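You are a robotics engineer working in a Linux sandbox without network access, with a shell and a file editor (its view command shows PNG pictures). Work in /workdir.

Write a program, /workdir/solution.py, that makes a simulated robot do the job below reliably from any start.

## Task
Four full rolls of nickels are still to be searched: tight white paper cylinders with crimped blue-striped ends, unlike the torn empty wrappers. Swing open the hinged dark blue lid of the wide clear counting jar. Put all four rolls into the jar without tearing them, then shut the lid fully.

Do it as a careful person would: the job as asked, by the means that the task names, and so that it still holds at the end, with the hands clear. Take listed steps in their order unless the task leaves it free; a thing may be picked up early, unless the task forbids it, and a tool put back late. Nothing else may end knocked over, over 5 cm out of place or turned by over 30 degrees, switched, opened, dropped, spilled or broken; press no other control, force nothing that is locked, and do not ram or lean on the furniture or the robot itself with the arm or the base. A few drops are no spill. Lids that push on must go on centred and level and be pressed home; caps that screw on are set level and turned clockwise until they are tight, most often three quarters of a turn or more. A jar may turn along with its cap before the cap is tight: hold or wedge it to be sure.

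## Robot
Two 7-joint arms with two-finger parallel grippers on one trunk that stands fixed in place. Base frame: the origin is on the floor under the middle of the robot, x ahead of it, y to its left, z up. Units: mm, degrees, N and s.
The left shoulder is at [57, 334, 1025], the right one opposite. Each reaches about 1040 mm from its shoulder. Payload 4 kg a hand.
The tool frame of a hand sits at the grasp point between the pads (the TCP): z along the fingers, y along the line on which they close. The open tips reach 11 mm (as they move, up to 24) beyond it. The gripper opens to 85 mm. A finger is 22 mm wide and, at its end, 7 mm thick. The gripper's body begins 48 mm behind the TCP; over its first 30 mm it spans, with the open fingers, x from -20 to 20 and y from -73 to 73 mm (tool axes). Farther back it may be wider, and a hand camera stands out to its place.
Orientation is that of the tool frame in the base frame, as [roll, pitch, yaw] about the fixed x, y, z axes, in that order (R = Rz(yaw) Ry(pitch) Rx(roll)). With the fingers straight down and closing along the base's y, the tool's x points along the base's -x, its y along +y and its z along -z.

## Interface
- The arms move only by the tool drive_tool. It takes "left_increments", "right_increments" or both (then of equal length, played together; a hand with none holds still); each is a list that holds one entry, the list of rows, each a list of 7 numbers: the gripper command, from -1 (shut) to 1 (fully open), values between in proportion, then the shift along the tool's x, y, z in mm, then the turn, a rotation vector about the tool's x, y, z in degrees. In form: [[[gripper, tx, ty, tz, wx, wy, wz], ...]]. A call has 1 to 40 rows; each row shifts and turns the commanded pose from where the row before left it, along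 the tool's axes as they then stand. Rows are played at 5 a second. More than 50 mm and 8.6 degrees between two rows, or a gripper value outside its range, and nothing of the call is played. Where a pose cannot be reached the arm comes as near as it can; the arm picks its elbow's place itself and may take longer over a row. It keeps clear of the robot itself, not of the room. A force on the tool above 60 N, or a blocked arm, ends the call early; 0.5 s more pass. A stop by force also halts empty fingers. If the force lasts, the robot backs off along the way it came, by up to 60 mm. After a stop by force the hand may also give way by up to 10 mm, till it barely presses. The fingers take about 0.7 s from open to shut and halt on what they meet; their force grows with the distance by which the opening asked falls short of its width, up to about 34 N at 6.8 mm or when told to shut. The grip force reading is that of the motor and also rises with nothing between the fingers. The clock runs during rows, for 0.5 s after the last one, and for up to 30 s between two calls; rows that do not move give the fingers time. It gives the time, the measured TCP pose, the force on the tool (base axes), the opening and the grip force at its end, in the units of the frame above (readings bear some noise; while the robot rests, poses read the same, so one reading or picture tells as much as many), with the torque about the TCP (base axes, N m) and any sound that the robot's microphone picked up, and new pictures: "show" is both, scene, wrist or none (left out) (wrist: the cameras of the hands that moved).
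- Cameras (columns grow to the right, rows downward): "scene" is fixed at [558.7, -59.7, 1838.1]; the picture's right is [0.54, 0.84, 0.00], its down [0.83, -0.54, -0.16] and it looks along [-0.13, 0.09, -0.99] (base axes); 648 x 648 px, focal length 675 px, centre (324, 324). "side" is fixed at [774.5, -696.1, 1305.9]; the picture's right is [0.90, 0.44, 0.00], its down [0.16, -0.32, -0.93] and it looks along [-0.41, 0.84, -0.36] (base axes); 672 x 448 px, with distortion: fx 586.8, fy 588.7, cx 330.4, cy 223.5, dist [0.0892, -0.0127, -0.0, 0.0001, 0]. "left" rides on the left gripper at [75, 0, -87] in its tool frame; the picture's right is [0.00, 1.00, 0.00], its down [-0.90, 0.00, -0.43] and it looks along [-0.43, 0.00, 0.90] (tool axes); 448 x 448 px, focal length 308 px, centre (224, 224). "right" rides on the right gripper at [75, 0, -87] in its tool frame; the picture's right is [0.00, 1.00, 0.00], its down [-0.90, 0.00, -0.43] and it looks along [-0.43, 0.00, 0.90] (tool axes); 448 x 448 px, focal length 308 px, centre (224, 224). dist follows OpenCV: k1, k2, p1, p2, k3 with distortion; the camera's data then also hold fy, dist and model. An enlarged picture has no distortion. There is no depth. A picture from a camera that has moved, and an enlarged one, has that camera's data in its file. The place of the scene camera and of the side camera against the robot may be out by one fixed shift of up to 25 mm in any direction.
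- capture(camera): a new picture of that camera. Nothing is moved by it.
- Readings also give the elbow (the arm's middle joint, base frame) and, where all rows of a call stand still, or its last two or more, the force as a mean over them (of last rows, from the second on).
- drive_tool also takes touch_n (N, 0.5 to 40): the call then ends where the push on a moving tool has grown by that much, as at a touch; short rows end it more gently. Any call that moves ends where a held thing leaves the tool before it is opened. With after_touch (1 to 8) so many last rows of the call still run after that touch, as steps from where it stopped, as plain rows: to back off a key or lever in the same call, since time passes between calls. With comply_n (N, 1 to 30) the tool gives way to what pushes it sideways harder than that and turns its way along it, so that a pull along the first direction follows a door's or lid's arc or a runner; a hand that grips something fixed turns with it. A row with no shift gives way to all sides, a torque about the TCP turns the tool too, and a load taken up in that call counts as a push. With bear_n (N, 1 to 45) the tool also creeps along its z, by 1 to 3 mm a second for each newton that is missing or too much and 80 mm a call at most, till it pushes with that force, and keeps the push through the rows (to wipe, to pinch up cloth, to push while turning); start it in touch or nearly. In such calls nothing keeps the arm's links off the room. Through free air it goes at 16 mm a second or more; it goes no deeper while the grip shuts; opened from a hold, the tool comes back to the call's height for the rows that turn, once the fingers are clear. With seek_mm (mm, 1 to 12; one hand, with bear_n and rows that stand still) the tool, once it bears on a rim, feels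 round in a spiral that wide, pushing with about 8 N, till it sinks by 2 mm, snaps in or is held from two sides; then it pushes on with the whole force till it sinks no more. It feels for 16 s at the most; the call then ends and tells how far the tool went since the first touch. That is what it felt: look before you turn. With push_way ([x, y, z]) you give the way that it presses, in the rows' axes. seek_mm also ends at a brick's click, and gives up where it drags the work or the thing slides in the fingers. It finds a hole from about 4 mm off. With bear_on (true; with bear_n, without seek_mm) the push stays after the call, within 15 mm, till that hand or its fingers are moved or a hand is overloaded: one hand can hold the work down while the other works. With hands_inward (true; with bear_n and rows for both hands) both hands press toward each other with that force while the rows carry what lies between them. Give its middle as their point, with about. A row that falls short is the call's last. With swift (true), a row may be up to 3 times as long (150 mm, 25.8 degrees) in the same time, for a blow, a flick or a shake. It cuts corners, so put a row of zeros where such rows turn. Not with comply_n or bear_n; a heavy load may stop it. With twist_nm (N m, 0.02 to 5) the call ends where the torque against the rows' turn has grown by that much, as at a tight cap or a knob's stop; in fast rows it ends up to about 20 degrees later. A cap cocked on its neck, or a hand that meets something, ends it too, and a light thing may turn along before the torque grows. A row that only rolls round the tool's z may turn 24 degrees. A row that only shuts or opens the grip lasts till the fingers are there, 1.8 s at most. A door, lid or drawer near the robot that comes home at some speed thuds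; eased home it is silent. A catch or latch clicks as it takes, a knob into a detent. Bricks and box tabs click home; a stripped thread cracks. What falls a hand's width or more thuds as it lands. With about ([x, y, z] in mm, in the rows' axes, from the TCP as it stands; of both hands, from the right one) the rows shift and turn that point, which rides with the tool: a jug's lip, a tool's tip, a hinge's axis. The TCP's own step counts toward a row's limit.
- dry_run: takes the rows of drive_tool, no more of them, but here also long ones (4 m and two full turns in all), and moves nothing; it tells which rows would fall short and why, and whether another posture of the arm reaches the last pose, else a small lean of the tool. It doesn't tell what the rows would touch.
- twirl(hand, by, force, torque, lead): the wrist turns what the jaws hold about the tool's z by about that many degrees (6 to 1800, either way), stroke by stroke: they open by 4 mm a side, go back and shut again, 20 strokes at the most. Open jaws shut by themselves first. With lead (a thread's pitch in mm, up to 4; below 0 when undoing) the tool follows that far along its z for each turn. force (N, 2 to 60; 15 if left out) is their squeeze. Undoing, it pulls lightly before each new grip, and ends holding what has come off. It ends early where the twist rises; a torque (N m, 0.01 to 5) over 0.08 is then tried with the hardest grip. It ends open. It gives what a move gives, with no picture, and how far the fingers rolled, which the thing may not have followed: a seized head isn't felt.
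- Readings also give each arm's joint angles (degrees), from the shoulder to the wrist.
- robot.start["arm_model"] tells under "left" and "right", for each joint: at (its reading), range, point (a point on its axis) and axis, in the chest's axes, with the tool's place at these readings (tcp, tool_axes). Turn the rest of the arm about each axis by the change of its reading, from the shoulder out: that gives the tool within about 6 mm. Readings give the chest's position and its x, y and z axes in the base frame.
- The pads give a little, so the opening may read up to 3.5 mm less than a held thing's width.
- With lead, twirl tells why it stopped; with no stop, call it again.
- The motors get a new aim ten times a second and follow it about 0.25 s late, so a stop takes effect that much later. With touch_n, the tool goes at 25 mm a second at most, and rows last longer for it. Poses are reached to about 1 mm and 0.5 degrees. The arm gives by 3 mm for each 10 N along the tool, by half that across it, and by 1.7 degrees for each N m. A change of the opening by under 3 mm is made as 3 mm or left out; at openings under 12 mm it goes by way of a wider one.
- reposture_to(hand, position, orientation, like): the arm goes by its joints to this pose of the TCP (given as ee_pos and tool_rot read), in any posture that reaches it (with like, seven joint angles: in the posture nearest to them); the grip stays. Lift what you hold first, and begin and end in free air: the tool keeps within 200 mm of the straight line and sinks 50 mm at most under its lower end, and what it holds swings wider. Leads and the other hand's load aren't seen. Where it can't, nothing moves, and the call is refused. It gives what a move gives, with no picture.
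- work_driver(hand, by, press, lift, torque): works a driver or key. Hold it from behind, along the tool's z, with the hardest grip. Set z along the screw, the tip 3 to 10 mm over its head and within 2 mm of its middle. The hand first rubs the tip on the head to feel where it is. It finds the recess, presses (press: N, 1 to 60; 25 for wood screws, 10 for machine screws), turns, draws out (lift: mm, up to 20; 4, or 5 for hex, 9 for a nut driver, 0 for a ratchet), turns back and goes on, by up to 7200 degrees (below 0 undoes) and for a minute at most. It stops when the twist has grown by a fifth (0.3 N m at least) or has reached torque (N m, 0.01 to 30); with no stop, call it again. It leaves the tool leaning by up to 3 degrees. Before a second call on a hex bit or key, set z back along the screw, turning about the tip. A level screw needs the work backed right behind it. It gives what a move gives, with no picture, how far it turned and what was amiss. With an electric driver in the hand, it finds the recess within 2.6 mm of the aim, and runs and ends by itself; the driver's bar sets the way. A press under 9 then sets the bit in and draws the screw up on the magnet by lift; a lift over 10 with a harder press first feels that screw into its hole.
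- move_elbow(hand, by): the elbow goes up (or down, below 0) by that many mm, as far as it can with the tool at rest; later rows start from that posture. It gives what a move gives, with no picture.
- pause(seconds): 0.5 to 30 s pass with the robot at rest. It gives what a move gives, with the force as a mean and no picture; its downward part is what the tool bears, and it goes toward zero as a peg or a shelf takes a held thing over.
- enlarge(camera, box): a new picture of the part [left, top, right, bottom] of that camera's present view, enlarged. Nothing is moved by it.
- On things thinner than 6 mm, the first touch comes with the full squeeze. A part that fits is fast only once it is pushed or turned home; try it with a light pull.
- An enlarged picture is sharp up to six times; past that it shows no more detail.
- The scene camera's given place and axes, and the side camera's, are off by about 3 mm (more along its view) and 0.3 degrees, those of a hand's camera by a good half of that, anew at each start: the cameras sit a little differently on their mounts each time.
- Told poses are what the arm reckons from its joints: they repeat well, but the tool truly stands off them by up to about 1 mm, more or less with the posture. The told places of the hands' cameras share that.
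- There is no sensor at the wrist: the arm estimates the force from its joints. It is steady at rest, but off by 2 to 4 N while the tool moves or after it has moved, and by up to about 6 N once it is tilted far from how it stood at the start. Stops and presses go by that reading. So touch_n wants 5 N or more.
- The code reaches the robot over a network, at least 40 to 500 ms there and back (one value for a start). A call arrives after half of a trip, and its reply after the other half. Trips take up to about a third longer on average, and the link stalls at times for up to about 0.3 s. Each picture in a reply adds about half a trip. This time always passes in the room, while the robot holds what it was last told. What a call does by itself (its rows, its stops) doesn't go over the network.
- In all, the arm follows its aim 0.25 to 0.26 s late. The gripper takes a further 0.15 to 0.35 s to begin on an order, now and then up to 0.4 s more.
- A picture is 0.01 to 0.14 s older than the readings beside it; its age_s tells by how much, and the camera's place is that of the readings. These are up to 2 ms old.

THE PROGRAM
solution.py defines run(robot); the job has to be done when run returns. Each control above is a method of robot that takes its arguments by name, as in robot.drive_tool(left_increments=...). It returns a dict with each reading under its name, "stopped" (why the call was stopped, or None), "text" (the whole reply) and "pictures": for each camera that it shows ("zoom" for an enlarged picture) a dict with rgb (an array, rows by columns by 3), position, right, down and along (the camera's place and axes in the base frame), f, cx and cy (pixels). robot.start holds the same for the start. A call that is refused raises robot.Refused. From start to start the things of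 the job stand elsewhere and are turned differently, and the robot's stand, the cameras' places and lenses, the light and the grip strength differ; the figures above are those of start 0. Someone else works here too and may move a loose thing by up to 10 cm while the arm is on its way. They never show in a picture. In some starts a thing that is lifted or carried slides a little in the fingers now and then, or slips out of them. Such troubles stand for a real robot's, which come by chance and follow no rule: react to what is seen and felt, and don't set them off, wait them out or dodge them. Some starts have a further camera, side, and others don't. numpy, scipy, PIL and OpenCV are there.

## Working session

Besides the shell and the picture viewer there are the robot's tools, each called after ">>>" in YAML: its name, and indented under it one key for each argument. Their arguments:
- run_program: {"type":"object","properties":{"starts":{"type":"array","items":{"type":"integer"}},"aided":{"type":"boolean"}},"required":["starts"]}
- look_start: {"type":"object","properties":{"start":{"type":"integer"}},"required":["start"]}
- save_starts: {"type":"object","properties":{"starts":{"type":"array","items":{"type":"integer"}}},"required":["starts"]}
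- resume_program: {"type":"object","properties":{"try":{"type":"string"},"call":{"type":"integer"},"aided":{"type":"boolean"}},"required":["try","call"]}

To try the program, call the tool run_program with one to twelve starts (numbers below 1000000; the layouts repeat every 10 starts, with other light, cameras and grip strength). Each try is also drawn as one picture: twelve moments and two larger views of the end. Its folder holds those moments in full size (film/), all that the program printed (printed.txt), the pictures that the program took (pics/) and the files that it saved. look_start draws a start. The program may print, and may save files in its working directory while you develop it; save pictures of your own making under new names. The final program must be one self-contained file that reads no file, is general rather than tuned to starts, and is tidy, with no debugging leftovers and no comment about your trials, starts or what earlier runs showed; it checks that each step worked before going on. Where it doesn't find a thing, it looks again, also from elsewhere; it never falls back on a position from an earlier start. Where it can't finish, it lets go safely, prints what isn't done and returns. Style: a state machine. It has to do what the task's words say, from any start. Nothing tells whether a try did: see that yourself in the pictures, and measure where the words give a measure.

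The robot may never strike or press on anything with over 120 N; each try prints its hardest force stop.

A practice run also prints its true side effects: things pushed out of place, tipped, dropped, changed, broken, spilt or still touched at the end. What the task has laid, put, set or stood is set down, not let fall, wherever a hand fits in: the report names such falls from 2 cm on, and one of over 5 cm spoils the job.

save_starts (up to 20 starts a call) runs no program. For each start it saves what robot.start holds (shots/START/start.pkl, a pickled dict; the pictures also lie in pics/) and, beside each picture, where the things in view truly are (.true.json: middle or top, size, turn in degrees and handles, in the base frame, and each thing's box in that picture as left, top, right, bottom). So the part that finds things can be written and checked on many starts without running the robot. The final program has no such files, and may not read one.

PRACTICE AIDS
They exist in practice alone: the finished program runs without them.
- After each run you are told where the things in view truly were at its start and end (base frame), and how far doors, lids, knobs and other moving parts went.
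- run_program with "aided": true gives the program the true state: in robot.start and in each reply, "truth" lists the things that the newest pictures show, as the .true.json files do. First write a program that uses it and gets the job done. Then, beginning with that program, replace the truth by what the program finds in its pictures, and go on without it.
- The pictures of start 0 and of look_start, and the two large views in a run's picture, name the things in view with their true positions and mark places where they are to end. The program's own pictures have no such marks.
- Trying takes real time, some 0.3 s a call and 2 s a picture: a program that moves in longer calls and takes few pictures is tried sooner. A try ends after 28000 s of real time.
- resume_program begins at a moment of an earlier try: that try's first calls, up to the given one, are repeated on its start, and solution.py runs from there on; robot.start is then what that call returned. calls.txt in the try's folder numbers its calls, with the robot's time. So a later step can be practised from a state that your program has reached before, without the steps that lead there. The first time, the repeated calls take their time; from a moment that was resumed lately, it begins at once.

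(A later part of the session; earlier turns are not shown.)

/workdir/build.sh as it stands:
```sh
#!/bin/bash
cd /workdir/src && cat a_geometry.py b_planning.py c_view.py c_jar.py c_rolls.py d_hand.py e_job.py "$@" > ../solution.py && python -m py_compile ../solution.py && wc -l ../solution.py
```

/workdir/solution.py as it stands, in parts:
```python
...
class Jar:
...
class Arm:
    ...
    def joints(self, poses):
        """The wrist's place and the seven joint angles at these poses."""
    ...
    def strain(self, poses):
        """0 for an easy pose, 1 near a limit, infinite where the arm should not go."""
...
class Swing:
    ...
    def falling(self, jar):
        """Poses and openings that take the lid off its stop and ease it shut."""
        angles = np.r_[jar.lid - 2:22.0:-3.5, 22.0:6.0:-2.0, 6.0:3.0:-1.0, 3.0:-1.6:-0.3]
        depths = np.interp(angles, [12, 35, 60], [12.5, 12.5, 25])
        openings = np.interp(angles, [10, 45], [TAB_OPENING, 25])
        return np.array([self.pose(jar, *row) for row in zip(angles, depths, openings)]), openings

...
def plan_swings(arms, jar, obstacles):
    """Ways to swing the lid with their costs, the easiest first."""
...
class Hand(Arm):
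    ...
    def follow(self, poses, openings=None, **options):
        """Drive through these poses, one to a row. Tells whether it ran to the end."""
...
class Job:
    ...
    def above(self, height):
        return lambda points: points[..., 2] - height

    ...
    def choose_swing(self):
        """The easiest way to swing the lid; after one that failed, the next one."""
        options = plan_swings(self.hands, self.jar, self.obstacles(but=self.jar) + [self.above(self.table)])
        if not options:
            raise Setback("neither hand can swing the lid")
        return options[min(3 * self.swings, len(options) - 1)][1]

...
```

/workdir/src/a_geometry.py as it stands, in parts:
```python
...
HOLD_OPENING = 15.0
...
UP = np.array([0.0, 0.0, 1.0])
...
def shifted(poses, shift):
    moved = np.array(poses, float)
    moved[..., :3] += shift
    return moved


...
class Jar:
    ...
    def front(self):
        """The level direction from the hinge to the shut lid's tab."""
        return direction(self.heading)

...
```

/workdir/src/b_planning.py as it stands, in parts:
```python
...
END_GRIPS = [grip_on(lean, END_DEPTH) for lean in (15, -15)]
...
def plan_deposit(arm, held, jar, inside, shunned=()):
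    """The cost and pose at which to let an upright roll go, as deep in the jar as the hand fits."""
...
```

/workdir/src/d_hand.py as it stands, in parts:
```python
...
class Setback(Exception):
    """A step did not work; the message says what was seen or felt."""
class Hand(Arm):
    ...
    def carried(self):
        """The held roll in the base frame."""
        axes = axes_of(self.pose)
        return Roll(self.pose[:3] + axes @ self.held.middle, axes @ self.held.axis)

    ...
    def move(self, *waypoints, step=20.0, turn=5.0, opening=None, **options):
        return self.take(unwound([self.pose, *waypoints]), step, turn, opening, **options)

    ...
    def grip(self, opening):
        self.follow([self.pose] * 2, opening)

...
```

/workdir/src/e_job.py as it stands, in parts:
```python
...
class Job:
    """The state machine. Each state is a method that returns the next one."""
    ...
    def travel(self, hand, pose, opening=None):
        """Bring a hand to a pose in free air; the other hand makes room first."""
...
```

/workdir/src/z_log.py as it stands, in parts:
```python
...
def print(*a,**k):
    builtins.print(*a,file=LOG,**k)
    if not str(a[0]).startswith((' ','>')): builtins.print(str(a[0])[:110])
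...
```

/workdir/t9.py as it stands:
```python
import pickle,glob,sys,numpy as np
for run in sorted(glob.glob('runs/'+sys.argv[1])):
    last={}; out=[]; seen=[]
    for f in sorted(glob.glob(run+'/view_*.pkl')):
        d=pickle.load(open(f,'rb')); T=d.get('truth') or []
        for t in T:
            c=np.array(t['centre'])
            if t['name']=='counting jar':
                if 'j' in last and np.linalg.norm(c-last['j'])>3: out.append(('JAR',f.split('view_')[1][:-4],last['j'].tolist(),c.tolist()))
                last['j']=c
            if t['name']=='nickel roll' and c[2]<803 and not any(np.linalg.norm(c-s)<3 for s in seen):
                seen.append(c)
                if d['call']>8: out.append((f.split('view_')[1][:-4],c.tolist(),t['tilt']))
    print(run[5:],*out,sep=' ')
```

```bash
cd /workdir; for s in 44 47 48 49; do echo "== $s"; grep -E "INJECT|CHECK|HEARD|REACH|cpu|slipped|fell|> find_|> stand_up" runs/022_start$s/log.txt | cut -c1-70 | tr '\n' '|'; echo; done; python t9.py '022*' | cut -c1-400; grep -A22 "INJECT put" runs/022_start44/log.txt | cut -c1-140
```

```text
== 44
> find_jar 6 15 r|> find_rolls 12 23 r|   INJECT open_lid|   CHECK failed [ 476.7 -312.5  760.1] |   INJECT take_roll|   CHECK failed [554.6  33.3 799.6] |   INJECT put_in_jar|   HEARD 63 heard: thud|   CHECK failed [ 383.3 -275.   760.1] |> stand_up 70 122 r|   CHECK failed [ 453.1 -119.1  799.6] |   INJECT take_roll|   CHECK failed [478.1 -64.9 799.6] |   CHECK failed [ 453.7 -119.1  799.6] |   CHECK failed [ 453.2 -119.7  799.6] goes on|> stand_up 130 249 r|> stand_up 200 385 r|> stand_up 239 472 r|   INJECT shut_lid|   CHECK failed [ 528.9 -251.2  760.1] |
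== 47
> find_jar 6 15 r|> find_rolls 12 24 r|   INJECT open_lid|   CHECK failed [521.7  10.  759.8] |   INJECT take_roll|   CHECK failed [604.2  84.3 799.3] |   INJECT put_in_jar|   CHECK failed [585.3 -73.1 759.8] |   INJECT take_roll|   CHECK failed [735.9  83.2 772.8] |take_roll: the roll slipped out of the right hand|> stand_up 161 286 r|> stand_up 203 374 r|   INJECT shut_lid|   CHECK failed [446.8 -16.9 759.8] |
== 48
> find_jar 6 17 r|> find_rolls 12 26 r|   INJECT open_lid|   CHECK failed [ 481.9 -162.8  761.2] |   INJECT take_roll|   CHECK failed [554.9  84.4 800.7] |   INJECT put_in_jar|   CHECK failed [ 584.2 -154.   761.2] |   INJECT take_roll|   CHECK failed [685.3  86.  774.2] |> stand_up 133 276 r|> stand_up 173 377 r|   INJECT shut_lid|   CHECK failed [ 462.7 -239.9  761.2] |
== 49
> find_jar 6 16 r|> find_rolls 12 25 r|   INJECT open_lid|   CHECK failed [412.5 -11.4 760.2] |   INJECT take_roll|   CHECK failed [556.9 134.9 799.7] |   INJECT put_in_jar|   CHECK failed [484.2  61.1 760.2] |   INJECT take_roll|   CHECK failed [687.4 136.1 773.2] |> stand_up 131 230 r|> stand_up 174 318 r|   INJECT shut_lid|   CHECK failed [447.8 -82.5 760.2] |
022_start44 ('078_inspect_jar', [454.0, -117.0, 800.0], 0) ('206_inspect_roll', [594.0, 3.0, 800.0], 0) ('247_inspect_roll', [594.0, 83.0, 800.0], 0)
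022_start47 ('168_inspect_roll', [646.0, 14.0, 800.0], 0) ('211_inspect_roll', [646.0, 134.0, 800.0], 0)
022_start48 ('139_inspect_roll', [597.0, 0.0, 800.0], 0) ('180_inspect_roll', [597.0, 142.0, 800.0], 0)
022_start49 ('140_inspect_roll', [611.0, 120.0, 800.0], 0) ('182_inspect_roll', [611.0, 161.0, 800.0], 0)
   INJECT put_in_jar
> put_in_jar 62 110 r
   HEARD 63 heard: thud
   CHECK failed [ 383.3 -275.   760.1] 
> inspect_jar 64 116 r
   jar [ 454.2 -237.1  760.1] 236.7 0.0 in 0 0 err [-0.8 -2.1  0.1] tilt 0 []
> inspect_jar 66 118 r
   jar [ 454.5 -236.9  760.1] 236.7 0.0 in 0 0 err [-0.5 -1.9  0.1] tilt 0 []
> stand_up 70 122 r
   STOP 73 stopped in row 25 (right hand): the force on the tool changed by as much as was asked; the commanded pose now lies on the row's l
> inspect_jar 75 138 r
   jar [ 454.6 -237.   760.1] 236.6 0.0 in 0 0 err [-0.4 -2.   0.1] tilt 0 []
> open_lid 80 142 r
> inspect_jar 90 172 r
   jar [ 454.2 -237.1  760.1] 237.4 110.0 in 0 0 err [-0.8 -2.1  0.1] tilt 0 []
> inspect_roll 95 176 r
   rolls [([453.0, -119.0], 'S'), ([530.0, 98.0], 'S'), ([663.0, 87.0], 'L'), ([659.0, -24.0], 'L')]
> take_roll 99 181 r
   grasp right 2 [ 448.6 -102.5  811.3  -11.6   43.5  465. ] 50.0 0.4
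   CHECK failed [ 453.1 -119.1  799.6] 
> inspect_roll 103 191 r
   rolls [([453.0, -120.0], 'S'), ([530.0, 98.0], 'S'), ([663.0, 87.0], 'L'), ([659.0, -24.0], 'L')]
   INJECT take_roll
```

```bash
cd /workdir; cat > src/z_inject2.py <<'E'
_p=Job.put_in_jar; N=[0]
def put_in_jar(self):
    hand=self.hand
    if hand.held in END_GRIPS:
        N[0]+=1
        if N[0]==1+int(self.jar.heading%360>100):
            _,pose=plan_deposit(hand,hand.held,self.jar,self.inside)
            self.travel(hand,shifted(pose,130*UP))
            c=hand.carried().middle; p=shifted(hand.pose,(self.jar.foot-c)*[.7,.7,0]-25*UP)
            p[3:5]+=self.jar.front[:2]*22; p[:3]+=self.jar.front*28
            hand.move(p); hand.grip(40.); hand.opening=HOLD_OPENING; print('   INJECT drop')
            raise Setback('injected drop')
    return _p(self)
Job.put_in_jar=put_in_jar
E
./build.sh z_log.py z_inject2.py
```

```text
1586 ../solution.py
```

>>> run_program:
  starts: [36,38,41,42]
  aided: true

```text
start 36: the program ran to its end; ended at 409 s after 199 calls; force stops 0; side effects: none; picture: runs/023_start36/film.png
truly, at the start (base frame, mm): counting jar lid middle [521.0, -186.0, 897.0], turned to -0.0 degrees (shut 0.0, open 110.0); nickel roll middle [660.0, -19.0, 774.0], turned -90.0 degrees; counting jar middle [520.0, -187.0, 825.0], turned 130.0 degrees; nickel roll middle [665.0, 91.0, 774.0], turned -90.0 degrees; nickel roll middle [530.0, -20.0, 800.0], turned -90.0 degrees; nickel roll middle [530.0, 100.0, 800.0], turned -90.0 degrees; jar reset button middle [497.0, -206.0, 904.0], slid to -0.0 (shut 0.0, open 2.0); crimped wrapper end middle [530.0, 100.0, 833.0], turned -90.0 degrees; crimped wrapper end middle [530.0, -20.0, 833.0],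 turned -90.0 degrees; crimped wrapper end middle [632.0, 91.0, 774.0], turned -90.0 degrees; crimped wrapper end middle [627.0, -19.0, 774.0], turned -90.0 degrees
truly, at the end (base frame, mm): counting jar lid middle [521.0, -186.0, 897.0], turned to -0.0 degrees (shut 0.0, open 110.0); nickel roll middle [519.0, -209.0, 804.0], turned -20.0 degrees; counting jar middle [520.0, -187.0, 825.0], turned 130.0 degrees; nickel roll middle [514.0, -161.0, 804.0], turned -44.0 degrees; nickel roll middle [532.0, -178.0, 804.0], turned -36.0 degrees; nickel roll middle [497.0, -184.0, 804.0], turned -46.0 degrees; jar reset button middle [497.0, -206.0, 904.0], slid to -0.0 (shut 0.0, open 2.0)
truly, parts that move: counting jar lid turns from 0 (shut) to 110 (open) degrees: -0 at the start, -0 to 110 on the way, -0 at the end; jar reset button slides from 0 (shut) to 2 (open) mm: -0 at the start, -0 to -0 on the way, -0 at the end; right coin feeler slides from 0 (shut) to 5 (open) mm: -0 at the start, -0 to -0 on the way, -0 at the end; left coin feeler slides from 0 (shut) to 5 (open) mm: -0 at the start, -0 to -0 on the way, -0 at the end
put_in_jar: injected drop
Done: all four rolls are in the jar and its lid is shut.

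start 38: the program ran to its end; ended at 839 s after 522 calls; force stops 0; side effects: none; picture: runs/023_start38/film.png
truly, at the start (base frame, mm): counting jar lid middle [536.0, -217.0, 897.0], turned to -0.0 degrees (shut 0.0, open 110.0); nickel roll middle [660.0, 31.0, 774.0], turned -90.0 degrees; counting jar middle [536.0, -218.0, 825.0], turned 173.0 degrees; nickel roll middle [665.0, 141.0, 774.0], turned -90.0 degrees; nickel roll middle [530.0, 30.0, 800.0], turned -90.0 degrees; nickel roll middle [530.0, 150.0, 800.0], turned -90.0 degrees; jar reset button middle [533.0, -248.0, 904.0], slid to -0.0 (shut 0.0, open 2.0); crimped wrapper end middle [530.0, 30.0, 833.0], turned -90.0 degrees; crimped wrapper end middle [530.0, 150.0, 833.0], turned -90.0 degrees
truly, at the end (base frame, mm): counting jar lid middle [536.0, -219.0, 897.0], turned to -0.0 degrees (shut 0.0, open 110.0); nickel roll middle [557.0, -205.0, 804.0], turned 155.0 degrees; counting jar middle [536.0, -220.0, 825.0], turned 173.0 degrees; nickel roll middle [548.0, -239.0, 804.0], turned 29.0 degrees; nickel roll middle [524.0, -236.0, 804.0], turned 41.0 degrees; nickel roll middle [519.0, -192.0, 804.0], turned 46.0 degrees; jar reset button middle [532.0, -250.0, 904.0], slid to -0.0 (shut 0.0, open 2.0); right coin feeler middle [525.0, -219.0, 895.0], slid to -0.0 (shut 0.0, open 5.0); left coin feeler middle [548.0, -222.0, 895.0], slid to -0.0 (shut 0.0, open 5.0); crimped wrapper end middle [520.0, -253.0, 833.0], turned 41.0 degrees
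truly, parts that move: counting jar lid turns from 0 (shut) to 110 (open) degrees: -0 at the start, -0 to 110 on the way, -0 at the end; jar reset button slides from 0 (shut) to 2 (open) mm: -0 at the start, -0 to -0 on the way, -0 at the end; right coin feeler slides from 0 (shut) to 5 (open) mm: -0 at the start, -0 to -0 on the way, -0 at the end; left coin feeler slides from 0 (shut) to 5 (open) mm: -0 at the start, -0 to -0 on the way, -0 at the end; large loupe lens turns from 0 (shut) to -170 (open) degrees: -145 at the start, -145 to -145 on the way, -145 at the end; small loupe lens turns from 0 (shut) to -170 (open) degrees: -0 at the start, -0 to -0 on the way, -0 at the end
put_in_jar: injected drop
put_in_jar: the roll met something on its way into the jar
Not done: 3 of 4 rolls are known to be in the jar, and its lid is shut.

start 41: the program ran to its end; ended at 371 s after 192 calls; force stops 0; side effects: none; picture: runs/023_start41/film.png
truly, at the start (base frame, mm): counting jar lid middle [444.0, -137.0, 897.0], turned to -0.0 degrees (shut 0.0, open 110.0); nickel roll middle [660.0, -19.0, 774.0], turned -90.0 degrees; counting jar middle [444.0, -138.0, 825.0], turned -162.0 degrees; nickel roll middle [665.0, 91.0, 774.0], turned -90.0 degrees; nickel roll middle [530.0, -20.0, 800.0], turned -90.0 degrees; nickel roll middle [530.0, 100.0, 800.0], turned -90.0 degrees; jar reset button middle [453.0, -167.0, 904.0], slid to -0.0 (shut 0.0, open 2.0); crimped wrapper end middle [530.0, 100.0, 833.0], turned -90.0 degrees; crimped wrapper end middle [530.0, -20.0, 833.0], turned -90.0 degrees
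truly, at the end (base frame, mm): counting jar lid middle [444.0, -137.0, 897.0], turned to -0.0 degrees (shut 0.0, open 110.0); nickel roll middle [433.0, -157.0, 804.0], turned -26.0 degrees; counting jar middle [444.0, -138.0, 825.0], turned -162.0 degrees; nickel roll middle [458.0, -117.0, 804.0], turned -92.0 degrees; nickel roll middle [465.0, -148.0, 804.0], turned -121.0 degrees; nickel roll middle [435.0, -129.0, 804.0], turned 92.0 degrees; jar reset button middle [453.0, -167.0, 904.0], slid to -0.0 (shut 0.0, open 2.0)
truly, parts that move: counting jar lid turns from 0 (shut) to 110 (open) degrees: -0 at the start, -0 to 110 on the way, -0 at the end; jar reset button slides from 0 (shut) to 2 (open) mm: -0 at the start, -0 to -0 on the way, -0 at the end; right coin feeler slides from 0 (shut) to 5 (open) mm: -0 at the start, -0 to -0 on the way, -0 at the end; left coin feeler slides from 0 (shut) to 5 (open) mm: -0 at the start, -0 to -0 on the way, -0 at the end
put_in_jar: injected drop
Done: all four rolls are in the jar and its lid is shut.

start 42: the program ran to its end; ended at 406 s after 203 calls; force stops 0; side effects: none; picture: runs/023_start42/film.png
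truly, at the start (base frame, mm): counting jar lid middle [457.0, -255.0, 897.0], turned to -0.0 degrees (shut 0.0, open 110.0); nickel roll middle [660.0, 31.0, 774.0], turned -90.0 degrees; counting jar middle [456.0, -255.0, 825.0], turned 79.0 degrees; nickel roll middle [665.0, 141.0, 774.0], turned -90.0 degrees; nickel roll middle [530.0, 30.0, 800.0], turned -90.0 degrees; nickel roll middle [530.0, 150.0, 800.0], turned -90.0 degrees; jar reset button middle [426.0, -250.0, 904.0], slid to -0.0 (shut 0.0, open 2.0); crimped wrapper end middle [530.0, 150.0, 833.0], turned -90.0 degrees; crimped wrapper end middle [530.0, 30.0, 833.0], turned -90.0 degrees
truly, at the end (base frame, mm): counting jar lid middle [455.0, -255.0, 897.0], turned to -0.0 degrees (shut 0.0, open 110.0); nickel roll middle [473.0, -241.0, 804.0], turned -124.0 degrees; counting jar middle [454.0, -255.0, 825.0], turned 77.0 degrees; nickel roll middle [443.0, -230.0, 804.0], turned -44.0 degrees; nickel roll middle [467.0, -277.0, 804.0], turned -149.0 degrees; nickel roll middle [444.0, -253.0, 804.0], turned -6.0 degrees; left coin feeler middle [451.0, -266.0, 895.0], slid to -0.0 (shut 0.0, open 5.0); jar reset button middle [425.0, -248.0, 904.0], slid to -0.0 (shut 0.0, open 2.0); right coin feeler middle [457.0, -244.0, 895.0], slid to -0.0 (shut 0.0, open 5.0); crimped wrapper end middle [467.0, -277.0, 837.0], turned -149.0 degrees; crimped wrapper end middle [444.0, -253.0, 838.0], turned -6.0 degrees; crimped wrapper end middle [473.0, -241.0, 837.0], turned -124.0 degrees; crimped wrapper end middle [443.0, -230.0, 837.0], turned -44.0 degrees
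truly, parts that move: counting jar lid turns from 0 (shut) to 110 (open) degrees: -0 at the start, -0 to 110 on the way, -0 at the end; jar reset button slides from 0 (shut) to 2 (open) mm: -0 at the start, -0 to -0 on the way, -0 at the end; left coin feeler slides from 0 (shut) to 5 (open) mm: -0 at the start, -0 to -0 on the way, -0 at the end; right coin feeler slides from 0 (shut) to 5 (open) mm: -0 at the start, -0 to -0 on the way, -0 at the end
put_in_jar: injected drop
shut_lid: the right hand fell short: out of reach
Done: all four rolls are in the jar and its lid is shut.
```

```bash
cd /workdir; grep -B4 -A14 "fell short" runs/023_start42/log.txt | cut -c1-170; tail -22 runs/023_start42/calls.txt | tr '\n' ';'; grep -E "tilt|met" runs/023_start38/log.txt | cut -c1-120
```

```text
   jar [ 453.3 -256.6  760.1] -13.3 110.0 in 4 4 err [-0.7 -1.6  0.1] tilt 0 [0, 0, 0, 0]
> shut_lid 186 365 l
   CHECK failed [ 453.3 -256.6  760.1] goes on
   REACH 193
shut_lid: the right hand fell short: out of reach
> recover 193 387 r
   REACH 194
   HEARD 195 heard: thud
> inspect_jar 196 396 r
   jar [ 451.8 -255.   760.1] 347.1 0.0 in 4 4 err [-2.2 -0.   0.1] tilt 0 [0, 0, 0, 0]
> withdraw 201 400 r
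Done: all four rolls are in the jar and its lid is shut.
182 363.6 s drive_tool;183 364.8 s drive_tool;184 364.9 s capture;185 365.9 s capture;186 366.0 s enlarge;187 372.2 s drive_tool;188 373.4 s drive_tool;189 379.6 s drive_tool;190 379.6 s capture;191 382.3 s drive_tool;192 383.9 s drive_tool;193 386.9 s drive_tool;194 388.4 s drive_tool;195 395.0 s drive_tool;196 396.1 s drive_tool;197 399.0 s drive_tool;198 400.2 s drive_tool;199 400.3 s capture;200 401.2 s capture;201 401.4 s enlarge;202 404.4 s drive_tool;203 405.5 s drive_tool;   jar [ 533.9 -219.4  760. ] 83.6 0.0 in 0 0 err [-2.1 -1.4 -0. ] tilt 0 []
   jar [ 533.8 -219.7  760. ] 82.5 110.0 in 0 0 err [-2.2 -0.7 -0. ] tilt 0 []
   jar [ 533.4 -220.1  760. ] 82.7 110.0 in 0 0 err [-2.6 -1.1 -0. ] tilt 0 [32]
   jar [ 535.7 -219.9  760. ] 82.5 110.0 in 0 0 err [-0.3 -0.9 -0. ] tilt 0 [32]
   jar [ 536.  -220.3  760. ] 82.6 110.0 in 1 1 err [-0.  -0.3 -0. ] tilt 0 [31, 0]
   jar [ 534.6 -221.2  760. ] 82.8 110.0 in 2 2 err [-1.4 -1.2 -0. ] tilt 0 [0, 31, 0]
put_in_jar: the roll met something on its way into the jar
   jar [ 534.5 -221.4  760. ] 82.8 110.0 in 2 2 err [-1.5 -1.4 -0. ] tilt 0 [0, 31, 0]
   jar [ 536.4 -221.1  760. ] 82.7 110.0 in 3 3 err [ 0.4 -1.1 -0. ] tilt 0 [0, 0, 30, 0]
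   jar [ 533.7 -221.1  760. ] 82.7 0.0 in 3 3 err [-2.3 -1.1 -0. ] tilt 0 [0, 0, 31, 0]
```

```bash
cd /workdir; cp solution.py /tmp/keep.py; cat > src/z_dbg.py <<'E'

np.set_printoptions(suppress=True,precision=1,linewidth=200)
def run(robot):
    print([l for l in robot.start['text'].split('\n') if l.startswith('right') or 'reach' in l or 'row' in l])
    job=Job(robot)
    job.jar=Jar(np.array([453.3,-256.6,760.1]),-13.3,110.); job.table=760.1
    h=job.hands[0]; print(h.pose,h.joints(h.pose)[1],h.strain(h.pose))
    for c,s in plan_swings(job.hands,job.jar,[job.above(760.)])[:8]: print(round(c,2),s.arm.name,s.ramp,s.last,s.skew,s.last_skew,s.side)
    s=job.choose_swing(); P,O=s.falling(job.jar)
    for p in P[:26:3]: print(p,h.joints(p)[1],h.strain(p).round(2))
    class D:
        def drive_tool(_,**k):
            print(robot.dry_run(**k)['text'][:900]); raise SystemExit
    h.robot=D()
    try: h.follow(P,O)
    except SystemExit: pass
E
./build.sh z_dbg.py
```

```text
1534 ../solution.py
```

>>> resume_program:
  try: "023_start42"
  call: 192

```text
start 42: the program ran to its end; ended at 386 s after 1 calls; force stops 0; side effects: none; picture: runs/024_start42/film.png
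truly, at the start (base frame, mm): counting jar lid middle [457.0, -255.0, 897.0], turned to -0.0 degrees (shut 0.0, open 110.0); nickel roll middle [660.0, 31.0, 774.0], turned -90.0 degrees; counting jar middle [456.0, -255.0, 825.0], turned 79.0 degrees; nickel roll middle [665.0, 141.0, 774.0], turned -90.0 degrees; nickel roll middle [530.0, 30.0, 800.0], turned -90.0 degrees; nickel roll middle [530.0, 150.0, 800.0], turned -90.0 degrees; jar reset button middle [426.0, -250.0, 904.0], slid to -0.0 (shut 0.0, open 2.0); crimped wrapper end middle [530.0, 150.0, 833.0], turned -90.0 degrees; crimped wrapper end middle [530.0, 30.0, 833.0], turned -90.0 degrees
truly, at the end (base frame, mm): counting jar lid middle [374.0, -237.0, 947.0], turned to 110.0 degrees (shut 0.0, open 110.0); nickel roll middle [473.0, -241.0, 804.0], turned -124.0 degrees; counting jar middle [454.0, -255.0, 825.0], turned 77.0 degrees; nickel roll middle [443.0, -230.0, 804.0], turned -44.0 degrees; nickel roll middle [467.0, -277.0, 804.0], turned -149.0 degrees; nickel roll middle [444.0, -253.0, 804.0], turned -6.0 degrees; jar reset button middle [378.0, -238.0, 915.0], slid to -0.0 (shut 0.0, open 2.0); crimped wrapper end middle [444.0, -253.0, 838.0], turned -6.0 degrees; crimped wrapper end middle [443.0, -230.0, 837.0], turned -44.0 degrees; crimped wrapper end middle [467.0, -277.0, 837.0], turned -149.0 degrees; crimped wrapper end middle [473.0, -241.0, 837.0], turned -124.0 degrees; nickel middle [680.0, -240.0, 765.0], turned -90.0 degrees; nickel middle [680.0, -267.0, 765.0], turned -40.0 degrees; nickel middle [680.0, -294.0, 765.0], turned 10.0 degrees; coin tray middle [695.0, -270.0, 773.0], turned -90.0 degrees; nickel middle [708.0, -240.0, 765.0], turned 60.0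 degrees
truly, parts that move: counting jar lid turns from 0 (shut) to 110 (open) degrees: -0 at the start, -0 to 110 on the way, 110 at the end; jar reset button slides from 0 (shut) to 2 (open) mm: -0 at the start, -0 to -0 on the way, -0 at the end
['right_ee_pos: [351.6, -248.5, 1009.1]', 'right_tool_rot: [179.7, 59.8, -103.5]', 'right_ft_force: [0.1, 0.8, 0.7]', 'right_mean force: [0.03, 0.85, 0.64]', 'right_moment: [-0.44, -0.04, 0.16]', 'right_grip_width: 25.2', 'right_grip_force: 0.0', 'right_joint angles: [-169.7, -33.0, -107.8, 128.9, -54.8, 107.9, -10.1]', 'right_elbow: [287.9, -275.0, 1374.0]', "right joints allow a turn about the tool's z of: [170.0, -190.0]"]
[ 351.6 -248.5 1009.1  -13.6  -58.2 -103.3] [-37.8  16.6   0.  130.3 -53.7  77.  -30.8] 0.29205350844433287
1.05 right 40 90 -60 -60 1
1.06 left 40 90 75 75 -1
1.06 left 35 90 75 75 -1
1.06 left 35 105 75 75 -1
1.08 left 40 105 75 75 -1
1.09 right 35 90 -60 -60 1
1.15 left 35 90 75 75 1
1.25 right 35 90 -60 -60 -1
[ 352.7 -248.7 1010.8  -13.1  -58.6 -104. ] [-37.6  16.9   0.  129.6 -53.5  77.6 -32.3] 0.26
[ 373.  -253.5 1016.6   -9.2  -59.6 -107.8] [-34.8  19.7   0.  123.3 -52.3  80.4 -42.3] 0.03
[ 394.  -258.4 1018.6   -5.5  -60.8 -111.6] [-32.6  23.5   0.  117.  -51.4  83.3 -51.2] 0.0
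[ 415.  -263.4 1016.7   -1.8  -62.1 -115.5] [-30.8  27.8   0.  110.8 -50.7  86.3 -59.2] 0.0
[ 435.2 -268.1 1011.     1.8  -63.6 -119.4] [-29.4  32.6   0.  104.8 -50.2  89.2 -66.5] 0.0
[ 455.3 -272.9 1003.4    5.3  -65.3 -123.4] [-28.2  37.5   0.   98.6 -50.   92.4 -73.6] 0.0
[ 476.3 -277.9  994.1    8.6  -67.1 -127.4] [-27.1  42.8   0.   92.1 -50.1  95.9 -80.7] 0.0
[ 490.8 -281.   985.4   11.8  -69.1 -131.6] [-26.4  47.4   0.   86.7 -50.4  99.2 -87.3] 0.01
[ 502.1 -283.4  966.8   13.1  -70.  -133.4] [-26.   51.3   0.   83.5 -50.6 100.  -89.4] 0.02
right hand would fall short: row 12, 13, 14, 15, 16, 17, 18, 19, 20, 22, 23, 26 (row 12: joint 1, 6 at its end (1 is at the shoulder); short by 4.0 mm and 1.0 degrees; another posture of the arm reaches the last pose)
```

```bash
cd /workdir; cat > solution.py <<'E'
def run(robot):
    for rows in ([[0,0,0,-10,0,0,0]],[[0,0,0,-10,0,0,0],[0,0,900,0,0,0,0]],[[0,0,0,0,0,0,0]]*40):
        r=robot.dry_run(left_increments=[rows]); print({k:v for k,v in r.items() if k!='pictures'})
E
```

```text
(no output)
```

>>> resume_program:
  try: "023_start42"
  call: 192

```text
start 42: the program ran to its end; ended at 384 s after 3 calls; force stops 0; side effects: none; picture: runs/025_start42/film.png
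truly, at the start (base frame, mm): counting jar lid middle [457.0, -255.0, 897.0], turned to -0.0 degrees (shut 0.0, open 110.0); nickel roll middle [660.0, 31.0, 774.0], turned -90.0 degrees; counting jar middle [456.0, -255.0, 825.0], turned 79.0 degrees; nickel roll middle [665.0, 141.0, 774.0], turned -90.0 degrees; nickel roll middle [530.0, 30.0, 800.0], turned -90.0 degrees; nickel roll middle [530.0, 150.0, 800.0], turned -90.0 degrees; jar reset button middle [426.0, -250.0, 904.0], slid to -0.0 (shut 0.0, open 2.0); crimped wrapper end middle [530.0, 150.0, 833.0], turned -90.0 degrees; crimped wrapper end middle [530.0, 30.0, 833.0], turned -90.0 degrees
truly, at the end (base frame, mm): counting jar lid middle [374.0, -237.0, 947.0], turned to 110.0 degrees (shut 0.0, open 110.0); nickel roll middle [473.0, -241.0, 804.0], turned -124.0 degrees; counting jar middle [454.0, -255.0, 825.0], turned 77.0 degrees; nickel roll middle [443.0, -230.0, 804.0], turned -44.0 degrees; nickel roll middle [467.0, -277.0, 804.0], turned -149.0 degrees; nickel roll middle [444.0, -253.0, 804.0], turned -6.0 degrees; jar reset button middle [378.0, -238.0, 915.0], slid to -0.0 (shut 0.0, open 2.0); crimped wrapper end middle [444.0, -253.0, 838.0], turned -6.0 degrees; crimped wrapper end middle [443.0, -230.0, 837.0], turned -44.0 degrees; crimped wrapper end middle [467.0, -277.0, 837.0], turned -149.0 degrees; crimped wrapper end middle [473.0, -241.0, 837.0], turned -124.0 degrees; nickel middle [680.0, -240.0, 765.0], turned -90.0 degrees; nickel middle [680.0, -267.0, 765.0], turned -40.0 degrees; nickel middle [680.0, -294.0, 765.0], turned 10.0 degrees; coin tray middle [695.0, -270.0, 773.0], turned -90.0 degrees; nickel middle [708.0, -240.0, 765.0], turned 60.0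 degrees
truly, parts that move: counting jar lid turns from 0 (shut) to 110 (open) degrees: -0 at the start, -0 to 110 on the way, 110 at the end; jar reset button slides from 0 (shut) to 2 (open) mm: -0 at the start, -0 to -0 on the way, -0 at the end
{'stopped': None, 'text': 'every row is in reach', 'every row is in reach': ''}
{'stopped': None, 'text': 'left hand would fall short: row 2 (row 2: joint 6 at its end (1 is at the shoulder); short by 216.0 mm and 0.0 degrees; no clear posture reaches the last pose from here)', 'left hand would fall short': 'row 2 (row 2: joint 6 at its end (1 is at the shoulder); short by 216.0 mm and 0.0 degrees; no clear posture reaches the last pose from here)'}
{'stopped': None, 'text': 'every row is in reach', 'every row is in reach': ''}
```

```bash
cd /workdir; ls; ls src; wc -l src/*; cat build.sh
```

```text
__pycache__
base.py
build.sh
data.py
e1.py
e2.py
e3.py
e4.py
e5.py
log.txt
mon.py
mont.py
o1.txt
o3.txt
pics
rect.py
rect2.py
rect3.py
runs
shots
solution.py
src
start0
summ.py
t1.py
t10.py
t11.py
t12.py
t13.py
t13b.py
t14.py
t15.py
t2.py
t3.py
t4.py
t5.py
t6.py
t7.py
t8.py
t8b.py
t9.py
t_depth.py
t_plan.py
t_plan2.py
v
a_geometry.py
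b_planning.py
c_jar.py
c_rolls.py
c_view.py
d_hand.py
e_job.py
z_dbg.py
z_inject.py
z_inject2.py
z_log.py
z_swingdbg.py
z_thud.py
z_truth.py
  253 src/a_geometry.py
  384 src/b_planning.py
   92 src/c_jar.py
  101 src/c_rolls.py
  107 src/c_view.py
  109 src/d_hand.py
  472 src/e_job.py
   16 src/z_dbg.py
   17 src/z_inject.py
   14 src/z_inject2.py
   54 src/z_log.py
   17 src/z_swingdbg.py
   25 src/z_thud.py
   55 src/z_truth.py
 1716 total
#!/bin/bash
cd /workdir/src && cat a_geometry.py b_planning.py c_view.py c_jar.py c_rolls.py d_hand.py e_job.py "$@" > ../solution.py && python -m py_compile ../solution.py && wc -l ../solution.py
```

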